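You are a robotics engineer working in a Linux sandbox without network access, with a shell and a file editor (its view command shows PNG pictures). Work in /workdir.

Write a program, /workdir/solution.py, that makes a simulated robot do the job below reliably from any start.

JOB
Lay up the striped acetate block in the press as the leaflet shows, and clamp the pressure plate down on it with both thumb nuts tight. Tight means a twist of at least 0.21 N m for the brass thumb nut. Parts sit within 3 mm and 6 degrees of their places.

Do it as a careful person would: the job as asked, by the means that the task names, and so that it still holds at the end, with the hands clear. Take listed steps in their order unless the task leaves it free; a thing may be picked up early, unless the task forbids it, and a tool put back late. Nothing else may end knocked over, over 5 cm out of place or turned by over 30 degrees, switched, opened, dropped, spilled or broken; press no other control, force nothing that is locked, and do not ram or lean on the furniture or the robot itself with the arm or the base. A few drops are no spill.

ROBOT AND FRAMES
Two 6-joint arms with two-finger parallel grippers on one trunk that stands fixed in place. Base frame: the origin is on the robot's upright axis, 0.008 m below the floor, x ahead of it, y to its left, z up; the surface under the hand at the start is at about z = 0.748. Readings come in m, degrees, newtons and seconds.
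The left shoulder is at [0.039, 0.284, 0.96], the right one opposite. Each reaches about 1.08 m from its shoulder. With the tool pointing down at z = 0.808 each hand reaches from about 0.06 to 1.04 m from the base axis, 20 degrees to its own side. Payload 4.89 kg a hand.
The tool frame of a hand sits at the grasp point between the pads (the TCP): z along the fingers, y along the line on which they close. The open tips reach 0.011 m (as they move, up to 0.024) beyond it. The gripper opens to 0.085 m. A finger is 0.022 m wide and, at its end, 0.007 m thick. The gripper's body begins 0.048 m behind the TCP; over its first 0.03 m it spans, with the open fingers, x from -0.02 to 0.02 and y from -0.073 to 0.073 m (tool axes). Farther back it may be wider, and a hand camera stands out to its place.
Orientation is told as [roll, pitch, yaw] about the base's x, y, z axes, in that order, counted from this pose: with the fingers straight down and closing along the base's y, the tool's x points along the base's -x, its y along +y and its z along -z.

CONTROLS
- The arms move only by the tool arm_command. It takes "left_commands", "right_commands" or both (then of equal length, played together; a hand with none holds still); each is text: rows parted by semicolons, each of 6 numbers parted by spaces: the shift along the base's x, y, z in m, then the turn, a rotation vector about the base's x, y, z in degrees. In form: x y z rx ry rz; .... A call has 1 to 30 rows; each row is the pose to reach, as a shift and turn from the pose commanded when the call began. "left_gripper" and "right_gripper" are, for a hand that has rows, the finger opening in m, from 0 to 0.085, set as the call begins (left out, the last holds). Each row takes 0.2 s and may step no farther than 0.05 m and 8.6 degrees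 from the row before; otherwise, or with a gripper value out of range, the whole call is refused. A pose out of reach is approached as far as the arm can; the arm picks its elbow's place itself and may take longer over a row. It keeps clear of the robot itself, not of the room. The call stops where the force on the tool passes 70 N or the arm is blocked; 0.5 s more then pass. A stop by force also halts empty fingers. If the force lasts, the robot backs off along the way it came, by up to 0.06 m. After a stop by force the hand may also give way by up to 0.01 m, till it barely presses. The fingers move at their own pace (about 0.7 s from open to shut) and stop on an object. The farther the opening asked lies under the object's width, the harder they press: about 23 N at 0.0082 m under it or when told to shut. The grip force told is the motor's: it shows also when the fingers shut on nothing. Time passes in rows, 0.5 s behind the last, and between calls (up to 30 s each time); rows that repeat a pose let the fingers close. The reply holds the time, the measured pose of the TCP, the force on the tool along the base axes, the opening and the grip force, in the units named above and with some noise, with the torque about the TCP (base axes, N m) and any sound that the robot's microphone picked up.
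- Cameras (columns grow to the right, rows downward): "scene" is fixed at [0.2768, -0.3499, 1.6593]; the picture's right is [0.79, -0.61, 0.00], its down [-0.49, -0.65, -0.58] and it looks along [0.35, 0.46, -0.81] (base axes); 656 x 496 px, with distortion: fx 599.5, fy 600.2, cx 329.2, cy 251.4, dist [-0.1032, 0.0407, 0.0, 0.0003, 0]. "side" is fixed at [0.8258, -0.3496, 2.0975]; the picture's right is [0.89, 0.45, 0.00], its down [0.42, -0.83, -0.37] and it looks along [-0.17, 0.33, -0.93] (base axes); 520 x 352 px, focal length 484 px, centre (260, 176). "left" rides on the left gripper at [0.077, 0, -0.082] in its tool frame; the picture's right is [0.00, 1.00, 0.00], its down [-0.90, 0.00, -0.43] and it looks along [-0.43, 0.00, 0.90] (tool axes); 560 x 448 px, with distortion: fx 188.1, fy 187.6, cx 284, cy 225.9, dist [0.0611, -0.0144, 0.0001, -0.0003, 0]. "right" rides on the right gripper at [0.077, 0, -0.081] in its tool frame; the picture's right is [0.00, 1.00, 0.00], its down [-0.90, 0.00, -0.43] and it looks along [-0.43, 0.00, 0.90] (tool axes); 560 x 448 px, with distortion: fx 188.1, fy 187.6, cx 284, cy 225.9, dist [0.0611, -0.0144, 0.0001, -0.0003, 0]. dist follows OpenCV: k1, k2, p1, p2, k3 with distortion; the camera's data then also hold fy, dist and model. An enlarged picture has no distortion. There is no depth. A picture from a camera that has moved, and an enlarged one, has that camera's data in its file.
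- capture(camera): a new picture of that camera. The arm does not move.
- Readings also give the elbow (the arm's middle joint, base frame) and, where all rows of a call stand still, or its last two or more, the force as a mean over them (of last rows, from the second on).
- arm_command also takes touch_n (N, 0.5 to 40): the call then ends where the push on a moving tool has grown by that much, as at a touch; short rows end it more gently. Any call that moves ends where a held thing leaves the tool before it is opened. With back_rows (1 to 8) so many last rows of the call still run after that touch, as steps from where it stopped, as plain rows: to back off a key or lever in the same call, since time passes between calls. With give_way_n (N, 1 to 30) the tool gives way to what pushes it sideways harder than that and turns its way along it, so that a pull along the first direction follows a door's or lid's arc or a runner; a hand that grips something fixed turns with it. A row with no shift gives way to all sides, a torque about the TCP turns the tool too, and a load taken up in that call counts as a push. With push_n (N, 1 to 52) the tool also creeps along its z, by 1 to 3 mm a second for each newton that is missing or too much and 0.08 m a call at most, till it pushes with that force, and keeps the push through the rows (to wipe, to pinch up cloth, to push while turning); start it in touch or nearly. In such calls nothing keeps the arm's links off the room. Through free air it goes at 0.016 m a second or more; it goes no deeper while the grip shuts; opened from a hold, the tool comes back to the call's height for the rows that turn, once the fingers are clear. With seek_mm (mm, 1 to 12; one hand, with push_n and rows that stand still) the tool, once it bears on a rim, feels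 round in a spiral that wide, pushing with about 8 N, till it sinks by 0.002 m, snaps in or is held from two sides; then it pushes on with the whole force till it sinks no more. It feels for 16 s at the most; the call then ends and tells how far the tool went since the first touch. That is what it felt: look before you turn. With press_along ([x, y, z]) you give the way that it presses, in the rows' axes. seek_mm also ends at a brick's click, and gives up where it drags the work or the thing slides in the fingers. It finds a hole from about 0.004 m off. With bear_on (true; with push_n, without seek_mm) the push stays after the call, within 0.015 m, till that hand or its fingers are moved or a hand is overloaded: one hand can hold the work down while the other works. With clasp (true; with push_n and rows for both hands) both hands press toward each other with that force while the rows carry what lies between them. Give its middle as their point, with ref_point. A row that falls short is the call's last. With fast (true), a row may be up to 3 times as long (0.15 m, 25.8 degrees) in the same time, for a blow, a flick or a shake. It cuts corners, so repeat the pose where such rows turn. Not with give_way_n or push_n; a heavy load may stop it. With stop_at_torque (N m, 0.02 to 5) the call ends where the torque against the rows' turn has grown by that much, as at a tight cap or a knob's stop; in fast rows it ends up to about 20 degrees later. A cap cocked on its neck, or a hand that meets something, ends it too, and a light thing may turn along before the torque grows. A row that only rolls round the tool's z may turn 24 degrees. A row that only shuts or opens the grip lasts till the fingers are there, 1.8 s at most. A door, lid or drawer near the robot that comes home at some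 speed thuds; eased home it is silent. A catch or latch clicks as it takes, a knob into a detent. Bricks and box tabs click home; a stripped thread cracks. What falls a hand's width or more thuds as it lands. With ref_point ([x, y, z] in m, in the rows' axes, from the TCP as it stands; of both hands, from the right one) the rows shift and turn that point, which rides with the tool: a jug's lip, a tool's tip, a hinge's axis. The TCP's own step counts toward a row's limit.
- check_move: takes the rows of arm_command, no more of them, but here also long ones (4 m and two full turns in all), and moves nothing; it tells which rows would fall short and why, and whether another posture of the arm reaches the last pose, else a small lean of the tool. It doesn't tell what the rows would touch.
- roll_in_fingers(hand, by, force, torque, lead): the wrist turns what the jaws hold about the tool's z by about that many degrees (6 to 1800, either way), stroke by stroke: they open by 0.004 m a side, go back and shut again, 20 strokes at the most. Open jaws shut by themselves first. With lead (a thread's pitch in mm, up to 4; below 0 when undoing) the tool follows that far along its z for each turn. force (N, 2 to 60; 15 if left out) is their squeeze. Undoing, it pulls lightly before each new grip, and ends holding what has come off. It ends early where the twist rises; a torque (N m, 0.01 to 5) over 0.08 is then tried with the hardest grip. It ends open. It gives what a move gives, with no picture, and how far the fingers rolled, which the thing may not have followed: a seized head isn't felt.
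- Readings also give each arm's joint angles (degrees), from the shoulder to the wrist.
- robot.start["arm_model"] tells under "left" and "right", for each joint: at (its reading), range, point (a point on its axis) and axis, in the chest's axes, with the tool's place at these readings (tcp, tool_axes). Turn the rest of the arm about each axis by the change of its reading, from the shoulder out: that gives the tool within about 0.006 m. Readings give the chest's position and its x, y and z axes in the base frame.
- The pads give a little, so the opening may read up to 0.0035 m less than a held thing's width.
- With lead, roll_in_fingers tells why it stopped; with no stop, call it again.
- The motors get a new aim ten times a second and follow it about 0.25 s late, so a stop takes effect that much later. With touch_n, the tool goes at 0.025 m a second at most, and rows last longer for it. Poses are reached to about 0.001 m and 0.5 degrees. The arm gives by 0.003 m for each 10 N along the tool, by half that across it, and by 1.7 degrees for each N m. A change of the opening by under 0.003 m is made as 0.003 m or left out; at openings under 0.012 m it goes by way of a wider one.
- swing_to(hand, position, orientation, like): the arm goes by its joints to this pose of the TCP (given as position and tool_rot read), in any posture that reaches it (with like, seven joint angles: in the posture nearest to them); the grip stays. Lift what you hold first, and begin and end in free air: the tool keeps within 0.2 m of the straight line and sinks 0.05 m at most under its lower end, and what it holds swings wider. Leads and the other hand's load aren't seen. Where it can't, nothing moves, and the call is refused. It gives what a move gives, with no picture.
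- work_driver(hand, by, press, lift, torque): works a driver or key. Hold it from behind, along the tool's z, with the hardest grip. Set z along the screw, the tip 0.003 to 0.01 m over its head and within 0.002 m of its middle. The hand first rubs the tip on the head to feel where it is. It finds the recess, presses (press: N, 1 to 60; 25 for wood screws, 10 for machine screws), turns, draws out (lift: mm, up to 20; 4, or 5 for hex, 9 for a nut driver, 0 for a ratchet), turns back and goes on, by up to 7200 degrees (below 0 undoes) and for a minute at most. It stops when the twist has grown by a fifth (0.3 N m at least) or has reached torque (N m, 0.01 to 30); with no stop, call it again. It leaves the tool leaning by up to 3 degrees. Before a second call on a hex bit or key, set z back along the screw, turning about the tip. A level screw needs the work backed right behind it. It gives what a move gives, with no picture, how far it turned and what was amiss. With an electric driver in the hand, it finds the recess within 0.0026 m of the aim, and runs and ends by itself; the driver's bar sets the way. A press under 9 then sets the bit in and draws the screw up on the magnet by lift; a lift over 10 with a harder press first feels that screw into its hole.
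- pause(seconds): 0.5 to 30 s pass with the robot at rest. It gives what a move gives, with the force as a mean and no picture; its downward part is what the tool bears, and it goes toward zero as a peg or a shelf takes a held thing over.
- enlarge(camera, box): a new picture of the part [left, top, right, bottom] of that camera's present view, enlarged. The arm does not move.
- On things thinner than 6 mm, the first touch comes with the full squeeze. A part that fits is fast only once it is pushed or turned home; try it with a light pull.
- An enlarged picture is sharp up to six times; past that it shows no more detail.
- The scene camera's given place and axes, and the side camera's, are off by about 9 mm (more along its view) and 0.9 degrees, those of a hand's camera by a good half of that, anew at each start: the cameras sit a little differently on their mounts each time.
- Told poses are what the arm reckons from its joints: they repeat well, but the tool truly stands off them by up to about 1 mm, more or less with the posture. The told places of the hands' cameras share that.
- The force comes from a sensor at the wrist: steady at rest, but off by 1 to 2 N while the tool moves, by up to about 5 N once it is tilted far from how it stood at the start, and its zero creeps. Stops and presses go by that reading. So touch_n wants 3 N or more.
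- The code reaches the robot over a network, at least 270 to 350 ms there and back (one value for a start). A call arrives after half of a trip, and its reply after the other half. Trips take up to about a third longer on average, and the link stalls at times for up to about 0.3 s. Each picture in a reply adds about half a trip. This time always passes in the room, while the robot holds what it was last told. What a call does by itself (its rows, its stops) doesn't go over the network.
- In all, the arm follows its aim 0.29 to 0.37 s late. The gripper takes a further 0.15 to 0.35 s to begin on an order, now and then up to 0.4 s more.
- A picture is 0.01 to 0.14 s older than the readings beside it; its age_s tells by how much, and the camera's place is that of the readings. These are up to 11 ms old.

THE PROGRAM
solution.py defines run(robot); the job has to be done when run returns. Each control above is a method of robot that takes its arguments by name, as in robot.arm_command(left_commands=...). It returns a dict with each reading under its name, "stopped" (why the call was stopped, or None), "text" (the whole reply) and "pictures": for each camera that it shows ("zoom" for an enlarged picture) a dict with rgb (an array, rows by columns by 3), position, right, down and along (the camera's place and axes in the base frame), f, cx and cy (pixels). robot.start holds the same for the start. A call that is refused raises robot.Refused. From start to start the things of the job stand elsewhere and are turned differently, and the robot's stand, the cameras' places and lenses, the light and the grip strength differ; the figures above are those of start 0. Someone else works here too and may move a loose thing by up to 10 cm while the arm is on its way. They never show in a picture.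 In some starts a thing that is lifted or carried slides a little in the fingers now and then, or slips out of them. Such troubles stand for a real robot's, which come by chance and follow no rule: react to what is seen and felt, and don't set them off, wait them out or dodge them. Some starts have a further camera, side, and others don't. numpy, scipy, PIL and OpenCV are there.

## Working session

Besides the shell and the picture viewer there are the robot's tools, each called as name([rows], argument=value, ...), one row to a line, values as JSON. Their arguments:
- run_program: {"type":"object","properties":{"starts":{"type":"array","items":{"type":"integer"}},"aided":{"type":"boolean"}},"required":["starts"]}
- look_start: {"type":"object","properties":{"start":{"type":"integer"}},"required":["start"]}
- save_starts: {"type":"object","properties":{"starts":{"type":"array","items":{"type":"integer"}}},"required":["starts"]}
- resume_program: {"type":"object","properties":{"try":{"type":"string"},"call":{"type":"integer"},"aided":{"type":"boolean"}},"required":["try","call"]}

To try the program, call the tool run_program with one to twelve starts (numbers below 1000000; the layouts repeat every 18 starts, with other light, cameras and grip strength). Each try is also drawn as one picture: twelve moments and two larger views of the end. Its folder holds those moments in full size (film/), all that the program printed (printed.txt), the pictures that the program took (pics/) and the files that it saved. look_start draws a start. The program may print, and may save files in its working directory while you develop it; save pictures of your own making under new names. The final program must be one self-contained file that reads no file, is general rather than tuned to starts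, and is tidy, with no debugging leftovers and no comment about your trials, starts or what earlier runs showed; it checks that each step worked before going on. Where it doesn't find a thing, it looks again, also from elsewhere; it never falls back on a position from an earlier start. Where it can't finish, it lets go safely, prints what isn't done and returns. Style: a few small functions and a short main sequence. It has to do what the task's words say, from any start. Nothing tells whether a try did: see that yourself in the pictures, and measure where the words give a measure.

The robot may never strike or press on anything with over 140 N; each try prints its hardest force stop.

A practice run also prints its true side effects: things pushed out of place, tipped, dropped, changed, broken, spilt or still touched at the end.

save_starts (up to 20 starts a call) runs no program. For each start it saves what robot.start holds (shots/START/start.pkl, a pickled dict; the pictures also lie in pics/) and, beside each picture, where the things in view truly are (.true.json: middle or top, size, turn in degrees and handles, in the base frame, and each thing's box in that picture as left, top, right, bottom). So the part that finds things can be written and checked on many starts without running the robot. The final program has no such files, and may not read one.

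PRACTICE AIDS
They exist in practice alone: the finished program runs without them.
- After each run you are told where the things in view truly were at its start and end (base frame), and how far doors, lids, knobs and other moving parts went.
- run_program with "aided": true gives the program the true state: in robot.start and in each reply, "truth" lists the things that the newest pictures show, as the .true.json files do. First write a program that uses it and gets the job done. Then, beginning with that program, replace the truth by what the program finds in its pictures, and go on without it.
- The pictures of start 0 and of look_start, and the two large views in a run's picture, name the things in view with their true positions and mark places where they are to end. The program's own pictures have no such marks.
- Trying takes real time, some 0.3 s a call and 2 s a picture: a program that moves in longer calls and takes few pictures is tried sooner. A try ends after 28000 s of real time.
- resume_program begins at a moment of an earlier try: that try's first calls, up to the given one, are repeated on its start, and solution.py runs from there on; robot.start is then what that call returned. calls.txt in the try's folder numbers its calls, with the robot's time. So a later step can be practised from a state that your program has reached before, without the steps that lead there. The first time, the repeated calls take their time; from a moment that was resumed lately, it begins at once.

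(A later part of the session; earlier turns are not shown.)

```bash
cd /workdir && cat src/c_find.py src/d_arm.py
```

```text
class Scan:
    """Pictures of one patch of the table from several sides, searched for shapes."""

    def __init__(self, views, centre, half=240):
        self.views, self.centre, self.half, self.layers = views, centre, half, {}

    def grid(self, z, pixel):
        steps = np.arange(-self.half, self.half, pixel)
        return np.stack(np.meshgrid(steps + self.centre[0], steps + self.centre[1], z, indexing='ij'), -1)[:, :, 0]

    def layer(self, z, pixel):
        """The edges that would lie at height z, as one map for each of 36 directions away from the cameras."""
        if (z, pixel) not in self.layers:
            grid, total, seen = self.grid(z, pixel), 0, 0
            kernel = np.cos(np.radians(np.arange(360) - np.arange(0, 360, 10)[:, None], dtype='f')).clip(0) ** 9
            for view in self.views:
                shown = view.shows(grid[::4, ::4].reshape(-1, 3)).reshape(len(grid) // 4, -1).repeat(4, 0).repeat(4, 1)
                gx, gy = np.gradient(cv2.GaussianBlur(view.colours(grid), (0, 0), 0.8), axis=(0, 1))
                xx, xy, yy = (gx * gx).sum(2), (gx * gy).sum(2), (gy * gy).sum(2)
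                strength, sight = np.sqrt(xx + yy), grid - view.eye
                away = np.degrees(np.arctan2(sight[..., 1], sight[..., 0]))
                angle = away + wrap(np.degrees(np.arctan2(2 * xy, xx - yy)) / 2 - away)
                weight = np.sqrt((strength - 0.7).clip(0) / (maximum_filter(strength, 5) + 2))
                total, seen = total + kernel[:, angle.astype(int)] * (weight * shown), seen + shown
            self.layers[z, pixel] = np.pad((100 * total / seen.clip(2)).astype(np.uint8), ((0, 0), (64, 64), (64, 64)))
        return self.layers[z, pixel]

    def scores(self, edges, z, pixel, yaws):
        """For each place, how well the shape's level edges are seen on all four sides, and at which yaw."""
        n = int(2 * self.half / pixel)
        best, best_yaw = np.zeros((2, n, n), np.float32)
        edges = edges[abs(edges[:, 2:, 2].sum(1)) == 1]
        outward = edges[:, 2:].sum(1)
        angles = np.degrees(np.arctan2(outward[:, 1], outward[:, 0]))
        sides = np.rint(angles / 90).astype(int) % 4
        layers = [self.layer(pixel * round((z + height) / pixel), pixel) for height in edges[:, 0, 2]]
        for yaw in yaws:
            ways = np.rint((angles + yaw + 180 * (outward[:, 2] < 0)) / 10).astype(int) % 36
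            shifts = np.rint(to_world(frame(yaw=yaw), edges[:, 0]) / pixel).astype(int) + 64
            sums = np.zeros((4, n, n), np.uint16)
            for layer, way, side, (i, j, _) in zip(layers, ways, sides, shifts):
                sums[side] += layer[way, i:i + n, j:j + n]
            means = sums / (50 * np.bincount(sides)[:, None, None].astype('f'))
            score = (means.mean(0) + means.min(0)) / 2
            best_yaw[score > best] = yaw
            best = np.maximum(best, score)
        return best, best_yaw

    def find(self, edges, heights, pixel, yaws, least):
        """The (score, pose) of each place where the shape may be, the best first."""
        found = []
        for z in heights:
            score, yaw = self.scores(edges, z, pixel, yaws)
            peaks = (score == maximum_filter(score, 9)) & (score > least)
            found += zip(score[peaks], map(frame, self.grid(z, pixel)[peaks], yaw[peaks]))
        return sorted(found, key=lambda item: -item[0])

    def matches(self, kind, size, lie, handicap, *search):
        """Where a part may be that lies so: its foot's height over the table, its pitch and its roll."""
        edges, slant = part_edges(kind, size), frame(0, 0, *lie[1:])
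        edges[:, 0] = to_world(slant, edges[:, 0])
        return [Sighting(pose @ slant, np.array(size, float), kind, score - handicap, None)
                for score, pose in self.find(edges, [self.centre[2] + lie[0] + size[2] / 2], *search)]

    def guesses(self, strewn):
        """The parts that may be here, the likelier heights and ways up scoring higher."""
        for lie in PLATE_LIES if strewn else PLATE_LIES[:2]:
            yield from self.matches('plate', PLATE, lie, -0.1, 2, range(0, 360 if any(lie[1:]) else 180, 2), 0.3)[:10]
        for foot in range(0, 45, TRAY) if strewn else (0, TRAY):
            self.layers.clear()
            raised = max(foot - TRAY, 0) / 150
            for kind, handicap in (('nut', 0), (UPTURNED, 0.1)):
                yield from self.matches(kind, NUT, (foot, 0, 0), raised + handicap, 1, [0], 0.5)
            for width in (10, 12, 14, 16):
                for size, handicap in (((width, 50, 18), 0), ((18, 50, width), 0.06), ((18, width, 50), 0.16)):
                    yield from self.matches('bar', size, (foot, 0, 0), raised + handicap, 1, range(-90, 90, 5), 0.36)

    def can_lie(self, guess, fixed):
        """Whether it is clear of the fixed boxes and has something right under it; the plate may bridge or lean."""
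        if guess.kind == 'plate':
            return not overlaps_any((above(guess.pose, 3), guess.size), fixed)
        sole = to_world(guess.pose, (CORE * (2, 1, 0) - Z / 2) * guess.size - 5 * Z)
        borne = sole[0, 2] <= self.centre[2] + TRAY + 1 or any(holds_any(box, sole) for box in fixed)
        return borne and not overlaps_any(guess, fixed)

    def sightings(self, fixed, strewn):
        """The parts on edges that nothing else accounts for; strewn ones may lie aslant and on top of the fixed boxes."""
        spread, found = (1, 1, 2, 5 * strewn, 5 * strewn, 2), []
        for guess in sorted(self.guesses(strewn), key=lambda guess: -guess.score):
            columns = [(other.pose, other.size + 60 * Z) for other in found]
            if self.can_lie(guess, fixed) and not overlaps_any(guess, columns):
                taken = [(other[0], np.add(other[1], (3, 3, 0))) for other in fixed + found]
                sizes = guess.size, guess.size + 2 * (guess.size < 16) * (guess.kind == 'bar')
                pose, share, size = best_of((*fit(self.views, part_edges(guess.kind, size), guess.pose, spread, taken), size)
                                            for size in sizes)
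                seen = Sighting(levelled(pose), size, guess.kind, (guess.score + share) / 2, top_colour(self.views, pose, size))
                if share > 0.55 and seen.score > 0.5 and not overlaps_any(seen, columns):
                    found.append(seen)
        return found

    def free_spot(self):
        """The place near the centre with the most bare table around it, and how much that is."""
        grid, seen, busy = self.grid(self.centre[2], 4), 0, 0
        for view in self.views:
            shown = view.shows(grid.reshape(-1, 3)).reshape(grid.shape[:2])
            slope = np.hypot(*np.gradient(cv2.GaussianBlur(view.colours(grid), (0, 0), 0.8), axis=(0, 1)))
            seen, busy = seen + shown, busy + (shown & (norm(slope) > 10))
        room = distance_transform_edt(np.pad((seen > 0) & (2 * busy <= seen), 1), 4)[1:-1, 1:-1]
        best = np.argmax(room.clip(0, 130) - norm(grid - self.centre) / 3)
        return grid.reshape(-1, 3)[best], room.flat[best]


def top_colour(views, pose, size):
    """Hue, saturation and value of a box's top, from the picture in which it glares least."""
    top = to_world(pose, np.array([[(x, y, 0.5) for x in (-0.2, 0, 0.2) for y in np.linspace(-0.4, 0.4, 15)]]) * size)
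    rgb = min((np.median(view.colours(top)[0], axis=0) for view in views), key=min)
    return cv2.cvtColor(rgb[None, None] / 255, cv2.COLOR_RGB2HSV)[0, 0]


def holds_any(box, points):
    return (abs(to_local(box[0], points)) < np.divide(box[1], 2)).all(1).any()


def overlap(a, b):
    """Whether two boxes (pose, size) cut well into each other."""
    return any(holds_any(one, to_world(other[0], CORE * other[1])) for one, other in ((a, b), (b, a)))


def overlaps_any(box, others):
    return any(overlap(box, other) for other in others)


CORE = np.array(list(itertools.product(np.linspace(-0.25, 0.25, 5), np.linspace(-0.42, 0.42, 9), (-0.25, 0.25))))


def identify(parts, sightings):
    """Shares the sightings out among the parts; none goes to a part if it suits another kind much better."""
    least = np.array([min(part.mismatch(sighting) for part in parts_list()) for sighting in sightings])
    costs = np.array([[part.mismatch(sighting) for sighting in sightings] for part in parts])
    costs = np.c_[np.where(costs < least + 4, costs, 1e3), np.full((len(parts), len(parts)), 25)]
    for part, column in zip(parts, linear_sum_assignment(costs)[1]):
        if column < len(sightings):
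            part.note(*sightings[column][:3])


class Trouble(Exception):
    """A step did not work out."""


def angles_of(pose):
    return Rotation.from_matrix(pose[:3, :3]).as_euler('xyz', degrees=True)


class Arm:
    """One arm. Its hand frame has z up and y along the jaws; the camera rides on the -x side."""

    def __init__(self, robot, name):
        self.robot, self.name = robot, name
        self.side = 1 if name == 'left' else -1
        self.pivot = (np.add(robot.start['arm_model'][name]['point'][0], robot.start['chest position'])) * 1000
        self.mount, self.park = np.eye(4), frame((330, 430 if name == 'left' else -290, 1180))
        self.read(robot.start)
        self.lens = robot.start['pictures'][name]
        self.camera = np.linalg.inv(self.hand) @ View(self.lens, self.mount, []).camera

    def read(self, reply):
        self.hand = frame(np.array(reply[self.name + '_position']) * 1000, *reply[self.name + '_tool_rot'][::-1])
        self.gap = reply[self.name + '_finger_gap'] * 1000
        self.holds = reply[self.name + '_gripper_force'] > 5
        self.push, self.torque = reply[self.name + '_wrist_force'][2], reply[self.name + '_ft_torque'][2]
        return reply['stopped']

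    def send(self, rows, **options):
        options[self.name + '_commands'] = ';'.join(' '.join(f'{value:.5f}' for value in row) for row in rows)
        try:
            return self.read(self.robot.arm_command(**options))
        except self.robot.Refused as refusal:
            raise Trouble(f'a move was refused ({refusal})') from None

    def move(self, *poses, step=45, **options):
        """Goes through the poses in straight lines; returns why it was stopped, if it was."""
        corners = [np.r_[pose[:3, 3], angles_of(pose)] for pose in (self.hand, *poses)]
        path = [nudged(np.eye(4), point) for a, b in zip(corners, corners[1:])
                for point in np.linspace(a, b, int(max(norm((b - a)[:3]) / step, norm((b - a)[3:]) / 8)) + 2)[1:]]
        for first in range(0, len(path), 30):
            stopped = self.send([np.r_[(pose - self.hand)[:3, 3] / 1000,
                                       Rotation.from_matrix(pose[:3, :3] @ self.hand[:3, :3].T).as_rotvec(degrees=True)]
                                 for pose in path[first:first + 30]], **options)
            if stopped:
                return stopped

    def go(self, *poses):
        poses = [self.within_reach(pose, 2) for pose in poses]
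        stopped = self.move(*poses)
        if stopped or norm((self.hand - poses[-1])[:3, 3]) > 8:
            raise Trouble(f'the {self.name} arm did not arrive ({stopped or "out of reach"})')

    def feel(self, pose, step=2, force=5):
        """Creeps toward the pose until it touches; returns how far it stayed short."""
        self.move(pose, step=step, touch_n=force)
        return norm((self.hand - pose)[:3, 3])

    def twist(self, yaw, step=23, **options):
        """Turns about the upright to this yaw; returns whether the torque stopped it."""
        by = yaw - yaw_of(self.hand)
        rows = [(0, 0, 0, 0, 0, turn) for turn in np.linspace(0, by, int(abs(by) / step) + 2)[1:]]
        return 'torque' in (self.send(rows, **options) or '')

    def bear_down(self, force):
        for _ in range(5):
            if self.push < force - 2:
                self.send([(0, 0, -depth, 0, 0, 0) for depth in np.linspace(0, (force - self.push) / 3300, 5)[1:]])

    def let_up(self):
        clear = above(self.hand, 40)
        if self.move(clear, step=10):
            self.move(clear, step=10)

    def grip(self, gap):
        self.send([np.zeros(6)], **{self.name + '_gripper': np.clip(gap, 0, 85) / 1000})

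    def look(self, points):
        """An enlarged picture, taken at rest, that takes in the points."""
        self.read(self.robot.pause(seconds=0.5))
        local = to_local(self.hand @ self.camera @ self.mount, points)
        flat = (local[:, :2] / local[:, 2:].clip(1)).clip(-1.4, 1.4)
        square, (k1, k2) = norm(flat)[:, None] ** 2, self.lens['dist'][:2]
        pixels = flat * (1 + k1 * square + k2 * square ** 2) * self.lens['f'] + (self.lens['cx'], self.lens['cy'])
        whole = np.array(self.lens['rgb'].shape[1::-1])
        half = whole / 2 * np.clip(max(np.ptp(pixels, axis=0) / whole), 0.2, 1)
        middle = np.clip((pixels.min(0) + pixels.max(0)) / 2, half, whole - half)
        reply = self.robot.enlarge(camera=self.name, box=[int(v) for v in np.r_[middle - half, middle + half]])
        return View(reply['pictures']['zoom'], self.mount, hand_boxes(self.hand, self.gap))

    def calibrate(self):
        """Finds how the camera sits on its mount from where it sees the finger pads."""
        self.grip(50)
        for pitch in (0, -20, -40):
            self.go(self.park @ frame(pitch=pitch))
            view = self.look(corners_of(self.hand, (36, 84, 48)))
            view.blockers = []
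            to_camera = np.linalg.inv(view.camera) @ self.hand
            edges = pad_edges(self.gap) @ to_camera[:3, :3].T
            edges[:, 0] += to_camera[:3, 3]
            seen, share = best_of(fit([view], edges, view.camera @ frame(depth * Z), (5, 5, 4, 0.35, 0.35, 0.35))
                                  for depth in range(-24, 25, 8))
            if share > 0.7:
                self.mount = np.linalg.inv(seen) @ view.camera
                return
        raise Trouble(f'the {self.name} camera does not show the fingers clearly')

    def spare_reach(self, hand):
        """How much farther out the arm could stretch from this pose."""
        wrist = to_world(hand, 242 * Z) - self.pivot
        return np.sqrt(max(826 ** 2 - wrist[2] ** 2, 0)) + 100 - norm(wrist[:2])

    def within_reach(self, hand, spare):
        outward = (hand[:3, 3] - self.pivot) * (1, 1, 0)
        return frame(outward / norm(outward) * min(self.spare_reach(hand) - spare, 0)) @ hand
```

```bash
cd /workdir && cat src/e_job.py
```

```text
Grip = namedtuple('Grip', 'turn lean hold size opening gauges rolls')


def grips(part):
    """Ways to take a part, turned so that the jaws close along its y; hold is the hand's pose on it.

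    A grip across a bar gauges which way up it is; a leaning one can roll a fallen part upright."""
    turns = range(0, 360, {'bar': 90, 'plate': 180, 'nut': 30}[part.kind])
    for turn, lean, spare in itertools.product(turns, (0, -20, 20), (8, 5) if part.kind == 'bar' else (12, 6)):
        size = part.seen.size[[1, 0, 2]] if turn % 180 else part.seen.size
        tips = (size[0] / 2 - 12.5) * X - 3 * Z * (not part.sure) if size[1] == 50 else -3 * Z
        yield Grip(turn, lean, frame(tips, pitch=lean) @ frame(tip_depth(size[1]) * Z), size, max(size[1], 18) + spare,
                   size[1] <= 18, lean < 0 and (size[0] == 18 or part.seen.kind == UPTURNED))


def clearance(hand, gap, boxes):
    """The least distance from the hand and its camera to the boxes."""
    own = [*hand_boxes(hand, gap), (hand @ frame((-77, 0, 85)), (45, 45, 45))]
    points = np.concatenate([to_world(pose, RIMS * size) for pose, size in own])
    return min((abs(to_local(box[0], points)) - np.divide(box[1], 2)).max(1).min() for box in boxes)


RIMS = box_edges((1, 1, 1))[:, 0]
TILTS = sorted(itertools.product(range(-30, 31, 15), range(-21, 22, 7)), key=norm)
HOVER, ROLL = 35, 80


class Job:
    """What is known of the work place, and the steps done on it."""

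    def __init__(self, robot):
        self.arms = [Arm(robot, 'left'), Arm(robot, 'right')]
        self.arm, self.todo, self.done = self.arms[0], parts_list(), []
        self.press = self.spot = self.clue = None
        self.table, self.missed = 748, []

    def fixed(self):
        """Boxes for the press and what is in it."""
        boxes = [(frame(-7 * Z), (225, 79, 13.5)), *((frame((x, 0, 20)), (7, 7, 39)) for x in STUDS)]
        for side in (-1, 1):
            boxes += [(frame((85 * side, 0, 3)), (5, 62, 6)), (frame((0, 28.5 * side, 3)), (175, 5, 6))]
        return [(self.press @ pose, size) for pose, size in boxes + [(part.place, part.size - 1) for part in self.done]]

    def travel(self, arm, goal):
        """Parks the other arm, then goes up, across well in front of the leaflet, and down to the goal."""
        if arm is not self.arm:
            self.travel(self.arm, self.arm.park)
            self.arm = arm
        start, end = (above(pose, max(self.table + 105 - pose[2, 3], 0)) for pose in (arm.hand, goal))
        detour = [frame(-70 * X) @ pose for pose in (start, end) if pose[2, 3] < self.table + 200]
        arm.go(start, *(detour if abs(end - start)[1, 3] > 100 else ()), end, goal)

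    def nearest_arm(self, pose, enough=1000):
        return max([self.arm, *self.arms], key=lambda arm: min(arm.spare_reach(pose), enough))

    def scan(self, centre, radius=210):
        """Pictures of the table around the centre from three sides."""
        centre, views = np.r_[centre[:2], self.table], []
        arm = self.nearest_arm(frame(centre))
        for ahead, inward, pitch in ((-170, 0, -18), (40, 30, 0), (-70, 210, -10)):
            x, y, z = centre + (ahead, -inward * arm.side, 280)
            y = y if x > 600 else max(y, -40) if arm.side > 0 else min(y, 180)
            attempt(self.travel, arm, arm.within_reach(frame((max(x, 330), y, z), 0, pitch), 25))
            if arm.gap < 80:
                arm.grip(85)
            views.append(arm.look(ring_edges(radius, centre)[:, 0]))
        return Scan(views, centre, min(8 * (radius // 8 + 4), 240))

    def find_press(self):
        for centre in ((760, 90), (600, 10), (760, -200), (760, 350)):
            scan = self.scan(centre, 240)
            for _, guess in scan.find(press_edges(), self.table + np.arange(-15, 30, 6.7), 2, range(-90, 90, 2), 0.45)[:3]:
                press, share = fit(scan.views, press_edges(), guess, (3, 3, 4, 0, 0, 1.5))
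                if share > 0.6:
                    self.press, self.clue, self.table = press, press, press[2, 3] - 14
                    return
        raise Trouble('the press is not to be seen')

    def find_spot(self):
        self.spot, room = self.scan((max(self.press[0, 3] - 240, 440), 70)).free_spot()
        if room < 50:
            raise Trouble('there is no bare table to set parts down on')

    def survey(self, centres, known, radius=210, strewn=True):
        """Looks around the centres, between the known boxes, for the parts whose place is not known."""
        found = []
        for centre in centres:
            found += self.scan(centre, radius).sightings(self.fixed() + known + found, strewn)
        identify([part for part in self.todo if not part.seen], [seen for seen in found if self.misses(seen) < 5])

    def misses(self, seen):
        return sum(overlap(seen, miss) for miss, _ in self.missed)

    def loose(self):
        return [part.seen[:2] for part in self.todo if part.seen]

    def beside_press(self):
        return [self.press[:3, 3] + (15, 260 * arm.side, 0) for arm in self.arms]

    def search(self, part):
        """Looks for a missing part, first where it was lost, and makes sure of it with a closer look."""
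        around = [self.press[:3, 3], *self.beside_press()]
        centres = [self.clue[:3, 3], *around, *(centre - 220 * X for centre in around)]
        for known, centre in itertools.product((self.loose(), []), centres):
            self.survey([centre], known)
            if part.seen:
                centre, part.seen = part.seen.pose[:3, 3], None
                self.survey([centre], known, int(max(part.size) / 2 + 70))
            if part.seen:
                return
        raise Trouble(f'the {part.name} is not to be seen')

    def inspect(self, part, spread, least, tilts=((0, 0),)):
        """The exact pose of a part under the hand, levelled."""
        seen = part.seen
        view = self.arm.look(corners_of(seen.pose, seen.size + (24, 24, 6)))
        others = [box for box in self.fixed() + self.loose() if not overlap(box, seen)]
        for tilt in tilts:
            pose, share = fit([view], part_edges(seen.kind, seen.size), seen.pose @ frame(0, 0, *tilt),
                              np.array([1, 1, 1, 2 * any(tilt), 3 * any(tilt), 1]) * spread, others)
            if share > (0.78 if any(tilt) else least):
                return levelled(pose)
        raise Trouble(f'the {part.name} is not where it should be')

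    def which_way_up(self, nut):
        pose = nut.seen.pose
        self.travel(self.nearest_arm(pose, 50), above(pose, 70))
        view = self.arm.look(corners_of(pose, nut.size + (24, 24, 6)))
        pose, share, kind = best_of((*fit([view], part_edges(kind, NUT), above(pose, lift), (2, 2, 2, 0, 0, 0)), kind)
                                    for kind, lift in (('nut', 0), ('nut', -4), (UPTURNED, 0), (UPTURNED, 4)))
        if share > 0.7:
            nut.note(pose, kind=kind)

    def choose(self, part):
        """The best arm and grip for a part, and whether that takes it straight to its place."""
        others, options = self.fixed() + self.loose()[1:], []
        fallen = part.seen.size[2] != part.size[2] or part.seen.kind == UPTURNED
        doubtful = part.kind == 'bar' and not part.sure
        for grip in grips(part):
            hand = part.seen.pose @ frame(yaw=grip.turn) @ grip.hold
            goal = above(self.press @ part.place @ grip.hold, HOVER)
            cost = (10 * max(1.5 - clearance(hand, grip.opening, others), 0) - min(grip.opening - grip.size[1], 12)
                    + abs(grip.lean) / 5 + abs(yaw_of(hand)) / 30 + 5 * max(abs(yaw_of(hand)) - 115, 0)
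                    + (12 if grip.gauges else 32 * doubtful) + 16 * (fallen and not grip.rolls)
                    + 12 * sum(np.allclose(hand, miss, atol=(0.3, 0.3, 0.3, 10)) for _, miss in self.missed))
            for arm in self.arms:
                reaches = arm.spare_reach(goal) > 10 or arm is self.nearest_arm(goal)
                direct = reaches and not (fallen or doubtful or grip.lean or grip.gauges)
                spare = arm.spare_reach(above(hand, 50))
                options.append((cost + 12 * (not direct) + 5 * max(10 - spare, 0) - spare / 200, arm, grip, direct))
        return min(options, key=lambda option: option[0])[1:]

    def pick(self, part, arm, grip):
        hold, pose = frame(yaw=grip.turn) @ grip.hold, part.seen.pose
        self.missed.append((part.seen, pose @ hold))
        self.travel(arm, above(pose @ hold, 50))
        arm.grip(grip.opening)
        try:
            pose = self.inspect(part, 1.6, 0.6, TILTS)
        except Trouble:
            if self.misses(part.seen) < 2:
                raise
        arm.go(above(pose @ hold, grip.size[2] / 2 + 10))
        if arm.feel(pose @ hold, step=3) > (3.5 if part.sure else grip.size[2] / 2 + 3):
            raise Trouble(f'something is in the way at the {part.name}')
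        arm.grip(grip.size[1] - 12)
        if not arm.holds or min(abs(arm.gap - part.size)) > 2.5:
            raise Trouble(f'the fingers missed the {part.name}')
        self.missed.pop()

    def draw_out(self, plate):
        """Slides the plate away from the side of the press with the fingertips, to make room for a grip."""
        pose, arm = frame(plate.seen.pose[:3, 3], yaw_of(self.press)), self.nearest_arm(plate.seen.pose)
        self.clue, plate.seen = pose, None
        self.travel(arm, above(pose, 60))
        arm.grip(15)
        arm.feel(above(pose, 15))
        arm.bear_down(20)
        arm.move(frame(35 * np.sign(to_local(self.press, pose[:3, 3])[1]) * self.press[:3, 1]) @ arm.hand, step=2)
        arm.let_up()

    def release(self):
        arm = self.arm
        arm.grip(arm.gap + 7)
        arm.go(above(arm.hand, 12), above(arm.hand, 50))

    def put_down(self):
        """Lowers whatever the hand holds until it rests, and lets go."""
        if self.arm.holds:
            self.arm.feel(above(self.arm.hand, self.table - self.arm.hand[2, 3]))
        self.release()

    def set_aside(self, part, arm, grip):
        """Sets the part on bare table, for a better grip or the other arm."""
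        size = grip.size.copy()
        if size[1] <= 18:
            size[size <= 18] = part.size[0] + 18 - arm.gap
            size[1] = arm.gap
        size = size[::-1] if grip.rolls and part.kind == 'bar' else size
        rest = frame(self.spot + size[2] / 2 * Z, 90 * arm.side)
        self.travel(arm, above(rest @ frame(pitch=ROLL * grip.rolls) @ grip.hold, 20))
        if grip.rolls and part.kind == 'nut':
            self.roll_again(arm, grip)
        self.put_down()
        part.note(rest, size, None if grip.rolls else part.seen.kind)
        part.sure = part.sure or grip.gauges

    def roll_again(self, arm, grip):
        """Stands the half-turned nut on its rim, swings the open fingers back around it, and rolls it on."""
        arm.feel(above(arm.hand, -25))
        arm.grip(arm.gap + 4)
        swing = [arm.hand @ np.linalg.inv(grip.hold) @ frame(pitch=-pitch) @ grip.hold for pitch in range(0, ROLL + 1, 10)]
        arm.go(*swing)
        arm.grip(grip.size[1] - 12)
        arm.go(*(above(pose, 10) for pose in swing[::-1]))

    def refit_press(self, part, arm, grip):
        view, edges = arm.look(corners_of(self.press, (240, 90, 10))), press_edges()
        held = (arm.hand @ np.linalg.inv(grip.hold), part.size + 2)
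        edges = edges[view.shows(to_world(self.press, edges[:, 0]), [*self.fixed(), held])]
        press, share = fit([view], edges, self.press, (1.2, 1.2, 1.2, 0, 0, 0.3))
        if share < 0.4:
            raise Trouble('the press is not where it was')
        self.press = press

    def refit_hold(self, part, arm, grip):
        """The hand's pose on the part as it sits in the fingers now."""
        held = arm.hand @ np.linalg.inv(grip.hold)
        view = arm.look(corners_of(held, part.size + 12))
        view.blockers = view.blockers * (part.kind != 'bar')
        # Between the pads a bar's end bevels look as dark as the pads.
        edges = part_edges(part.kind, part.size - CHAMFER * Y)
        held, share = fit([view], edges, held, (1.5, 0.3, 2, 0, 1.5 if part.kind == 'plate' else 0.5, 0.3))
        if share < 0.4 or not arm.holds:
            raise Trouble(f'the {part.name} has slipped in the fingers')
        return np.linalg.inv(held) @ arm.hand

    def insert(self, part, arm, grip):
        """Lowers the part into its place, feeling for it; a bar is then slid up to the one before."""
        slides = len(self.done) < len(STRIPES) - 1
        self.travel(arm, above(self.press @ part.place @ grip.hold, HOVER))
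        self.refit_press(part, arm, grip)
        for x, y in ((0, 0), (0, 0), (0, 1), (0, -1), (-1.5, 0), (1.5, 0)):
            hand = self.press @ part.place @ frame((x - 3 * slides, y, 0)) @ self.refit_hold(part, arm, grip)
            arm.go(above(hand, HOVER - 7))
            if arm.feel(hand) < (10 if part.kind == 'plate' else 3.5):
                break
            arm.go(above(arm.hand, 8), above(hand, HOVER))
        else:
            raise Trouble(f'the {part.name} does not go into its place')
        if slides:
            arm.feel(frame(5 * self.press[:3, 0]) @ arm.hand, step=1, force=4)
        self.release()
        part.arm = arm
        self.check(part)

    def check(self, part):
        part.note(self.press @ part.place)
        self.travel(part.arm, above(part.seen.pose, 70))
        self.inspect(part, 0.8, 0.35)

    def review(self):
        """When a part will not go in: finds the press anew, and takes back the last bar if it has been upset."""
        attempt(self.find_press)
        if 0 < len(self.done) <= len(STRIPES):
            last = self.done.pop()
            self.todo.insert(0, last)
            last.seen, last.sure = None, False
            self.survey([(self.press @ last.place)[:3, 3]], self.loose(), 95)
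            if not last.seen or norm((last.seen.pose - self.press @ last.place)[:3, 3]) < 4 and last.seen.size[2] == 18:
                self.done.append(self.todo.pop(0))

    def bring(self, part):
        """Takes a part to its place, or else aside for a new grip; one that is lost is looked for."""
        if not part.seen:
            self.search(part)
        if part.kind == 'nut':
            attempt(self.which_way_up, part)
        if part.kind == 'plate' and holds_any((above(self.press, -7), (260, 160, 28)), part.seen.pose[None, :3, 3]):
            attempt(self.draw_out, part)
            return
        if any(norm(pose[:3, 3] - self.spot) < 100 for pose, _ in self.loose()[1:]):
            self.find_spot()
        arm, grip, direct = self.choose(part)
        if attempt(self.pick, part, arm, grip):
            if direct and attempt(self.insert, part, arm, grip):
                self.done.append(self.todo.pop(0))
                return
            if arm.holds and attempt(self.set_aside, part, arm, grip):
                if direct:
                    self.review()
                return
        self.clue = arm.hand
        attempt(self.put_down)
        part.seen, part.sure = None, False

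    def assemble(self):
        for _ in range(80):
            self.bring(self.todo[0])
            if not self.todo:
                return
        raise Trouble(f'the {self.todo[0].name} could not be put in its place')

    def meet_nut(self, nut, yaw, gap, height):
        """Brings the fingertips, this far apart, down to a height over the nut's middle."""
        arm, hand = nut.arm, frame(nut.seen.pose[:3, 3] + (tip_depth(gap) + height) * Z, yaw)
        self.travel(arm, above(frame(hand[:3, 3], yaw_of(arm.hand)), 30))
        if abs(arm.gap - gap) > 3:
            arm.grip(gap)
        arm.twist(yaw)
        arm.go(above(hand, 14))
        if arm.feel(hand, step=4) > 4:
            raise Trouble('something is in the way at a thumb nut')
        return arm

    def turn_nut(self, nut):
        """One stroke with the nut between the fingers; returns whether it has come to bear."""
        arm = self.meet_nut(nut, 115, 40, -3)
        arm.grip(NUT[0] - 5)
        bears = arm.twist(-115, stop_at_torque=0.1)
        nut.place[2, 3] = max(nut.place[2, 3] - LEAD * (115 - yaw_of(arm.hand)) / 360, NUT_SEAT)
        nut.note(self.press @ nut.place)
        arm.grip(40)
        return bears

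    def thumb_nut(self, nut):
        """Twists a nut with the fingertips pressed on it, which slips later than a grip; returns the twist it bore."""
        arm = self.meet_nut(nut, 40, 15, NUT[2] / 2)
        zero = arm.torque
        arm.bear_down(31)
        arm.twist(-40, step=4)
        torque = arm.torque - zero
        arm.let_up()
        return torque

    def clamp(self):
        """Works the nuts by turns, so that the plate stays level, until each has twice borne the full twist."""
        nuts, proofs = self.done[-2:], np.zeros(2)
        for _ in range(20):
            if proofs.all() or all([self.turn_nut(nut) for nut in nuts]):
                proofs += [self.thumb_nut(nut) >= TORQUE for nut in nuts]
            if proofs.min() >= 2:
                break
        else:
            raise Trouble('a thumb nut does not get tight')
        for nut in nuts:
            nut.place[2, 3] = NUT_SEAT
            self.check(nut)


def attempt(step, *arguments):
    try:
        step(*arguments)
    except Trouble as trouble:
        print(f'Mishap: {trouble}.')
        return False
    return True


def run(robot):
    job = Job(robot)
    try:
        for arm in job.arms[::-1]:
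            arm.calibrate()
        job.find_press()
        job.find_spot()
        job.survey(job.beside_press(), [], strewn=False)
        job.assemble()
        if not attempt(job.clamp):
            job.review()
            job.clamp()
        print('The block is laid up and clamped.')
    except Trouble as trouble:
        print(f'Stopped, as {trouble}. Not done:', *(f'{part.name},' for part in job.todo), 'clamping.')
        attempt(job.put_down)
    attempt(job.travel, job.arm, job.arm.park)
```

```bash
cd /workdir; cat dev/log.py; cat dev/brief.sh; cat dev/story.py; ls; ls runs 2>/dev/null | tail -5
```

```text
import sys,pickle,time,traceback,functools
_run=run
def _six(T): return np.r_[T[:3,3],angles_of(T)]
def instrument(robot):
    global fit
    sys.stdout=open('out.txt','w',buffering=1);np.set_printoptions(precision=1,suppress=True,linewidth=250)
    S=dict(n=0,pic=0,t=0,truth=robot.start.get('truth'),depth=0)
    class R:
        start=robot.start;Refused=robot.Refused
        def __getattr__(s,k):
            def f(**kw):
                r=getattr(robot,k)(**kw);S['n']+=1;S['t']=r.get('t',S['t'])
                if k=='enlarge': S['zoom']=r['pictures']['zoom']
                if r.get('truth'): S['truth']=r['truth']
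                if k=='arm_command':
                    h='left' if 'left_commands' in kw else 'right';o={a:b for a,b in kw.items() if 'commands' not in a}
                    snd=[l for l in r['text'].split('\n') if 'sound' in l.lower() or 'heard' in l.lower()]
                    if r['stopped'] or snd or o.get('touch_n')==4 or o and r[h+'_gripper_force']>5 and 'touch_n' not in o: print(f"   #{S['n']} {h[0]}",{a[-7:]:np.round(b,3).tolist() for a,b in o.items()},np.r_[np.array(r[h+'_position'])*1000,r[h+'_tool_rot']],'F',r[h+'_wrist_force'],'T',r[h+'_ft_torque'][2],'gap',round(r[h+'_finger_gap']*1000,1),r[h+'_gripper_force'],(r['stopped'] or '')[:70],*snd)
                return r
            return f
    def wrapm(C,name,after=None):
        g=getattr(C,name,None)
        if g is None: return
        def f(self,*a,**k):
            if not after:
                d=[getattr(x,'name',None) or (f'turn{x.turn} lean{x.lean} open{x.opening}' if isinstance(x,Grip) else x) for x in (a[::2] if name=='survey' else a)]
                print(f"{name} #{S['n']} t={S['t']:.0f}",*d)
            if name in('bring','clamp','thumb_nut'):
                st={k:v for k,v in vars(self).items() if k not in('arms','arm','todo','done','missed')}
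                pickle.dump(dict(st=st,n=len(self.done),seen=[p.seen and tuple(p.seen) for p in self.done+self.todo],arm=self.arm.name,parms=[p.arm and p.arm.name for p in self.done+self.todo],places=[p.place for p in self.done+self.todo],mounts=[x.mount for x in self.arms]),open(f"state{S['n']}.pkl",'wb'))
            r=g(self,*a,**k)
            if after: after(self,a,r)
            return r
        setattr(C,name,f)
    for n in 'find_press survey search bring pick set_aside insert check review clamp turn_nut thumb_nut find_spot draw_out roll_again'.split(): wrapm(Job,n)
    def look(A,a,v):
        p=S['zoom'];v.id=S['pic'];S['pic']+=1
        with open('log.pkl','ab') as f: pickle.dump(dict(id=v.id,n=S['n'],hand=A.name,pose=np.r_[A.hand[:3,3]/1000,angles_of(A.hand)],gap=A.gap/1000,mount=A.mount,pic={**p,'rgb':cv2.imencode('.jpg',p['rgb'],[1,97,cv2.IMWRITE_JPEG_SAMPLING_FACTOR,cv2.IMWRITE_JPEG_SAMPLING_FACTOR_444])[1]},truth=S['truth']),f)
    wrapm(Arm,'look',look);wrapm(Arm,'bear_down',lambda A,a,r:print('   push',A.push,A.gap));wrapm(Job,'thumb_nut',lambda J,a,r:print('   twist',round(r,2)))
    wrapm(Arm,'feel',lambda A,a,r: r>1.5 and print(f'   short {r:.1f}'))
    wrapm(Job,'survey',lambda J,a,r: print('  ',*[f"{p.name[:3]}"+(f"{p.seen.pose[:3,3].round()}{p.seen.kind[0]}"+'L'*int(p.seen.size[2]!=p.size[2]) if p.seen else '-') for p in J.todo]))
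    f0=fit
    def fit(views,edges,start,spread,blockers=()):
        p,q=f0(views,edges,start,spread,blockers);who=sys._getframe(1).f_code.co_name
        if who in('inspect','refit_press','refit_hold','find_press') and (abs(spread[3])<1e-3 or q>.7) or sys._getframe(3).f_code.co_name=='which_way_up':
            e=''
            if S['truth']:
                c=p[:3,3]+13*Z*(len(edges)==len(press_edges()));t=min(S['truth'],key=lambda t:norm(np.array(t['centre'])*1000-c))
                e=t['name'][:5],(c-np.array(t['centre'])*1000)@p[:3,:3],t['tilt']
            print(f'   fit {who} pic{views[0].id} q={q:.2f}',_six(np.linalg.inv(start)@p),*e)
            with open('log.pkl','ab') as f: pickle.dump(dict(fit=who,ids=[v.id for v in views],edges=edges.astype('f'),start=start,spread=spread,blockers=[tuple(b[:2]) for b in blockers],pose=p,q=q),f)
        return p,q
    return R()
def restore(robot,path):
    robot.start['pictures']={h:robot.capture(camera=h)['pictures'][h] for h in('left','right')}
    d=pickle.load(open(path,'rb')) if isinstance(path,str) else pickle.loads(path);job=Job(robot);vars(job).update(d['st'])
    for p,s in zip(job.todo,d['seen']): p.seen=s and Sighting(*s)
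    for i,p in enumerate(job.todo):
        p.arm=job.arms[(d['parms'][i] if 'parms' in d else d['arm'])=='right']
        if 'places' in d: p.place=d['places'][i]
    job.done,job.todo=job.todo[:d['n']],job.todo[d['n']:]
    for a,m in zip(job.arms,d['mounts']):
        a.mount=m
        if a.name==d['arm']: job.arm=a
    return job
def run(robot):
    t=time.time()
    try: _run(instrument(robot))
    except Exception: traceback.print_exc(file=sys.stdout)
    print('END real',round(time.time()-t))
#!/bin/bash
# condensed log: brief.sh RUN from to
sed -n "$2,$3p" runs/$1/out.txt | grep -v "^bring\|^search\|^survey\|^check\|refit_press\|gripper\|touch_n" | sed 's/ t=[0-9]*//; s/ open.*//; s/  */ /g; s/\. / /g; s/^ fit//; s/^\( [a-z]\{3\}[-[][^a-z]*\).*/\1/; s/Mishap: dropped on purpose.//' | grep . | cut -c1-130
# one token per event: story.py RUN [from_line to_line]
import sys,re
L=open(f'/workdir/runs/{sys.argv[1]}/out.txt').read().split('\n');a,b=map(int,sys.argv[2:4] or (0,len(L)));o=[];name=None
for i,l in list(enumerate(L,1))[a:b]:
    w=l.split()
    if not w: continue
    if w[0]=='bring' and w[3]!=name: name=w[3];o.append(f'\n{i}:{name[:3]}')
    if w[0]=='pick': o.append('p'+('x' if float(w[-1][4:])<30 else '')+{'0':'','-':'<','2':'>'}[w[-2][4]])
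    if w[0]=='Mishap:' and 'purpose' not in l: o.append('!'+next((k for k in('way','missed','slipped','go into','where','left the','reach','tight','seen','force') if k in l),l[8:40]).replace(' ',''))
    if w[0]=='twist': o.append(w[1][1:])
    if w[0] in('The','Stopped,','Traceback'): o.append(l[:60])
    o+={'DROP':['D'],'survey':['s'],'set_aside':['a'],'insert':['i'],'review':['R'],'find_spot':['f'],'clamp':['\nclamp'],'draw_out':['o'],'roll_again':['r']}.get(w[0],[])
print(re.sub(r' (?=[a-zDR]\b)','',' '.join(o)))
data
data2
data3
dev
pics
runs
shots
solution.py
src
src_bak_028
src_bak_032
start0
v
039_start114
039_start115
039_start116
039_start118
040_start111
```

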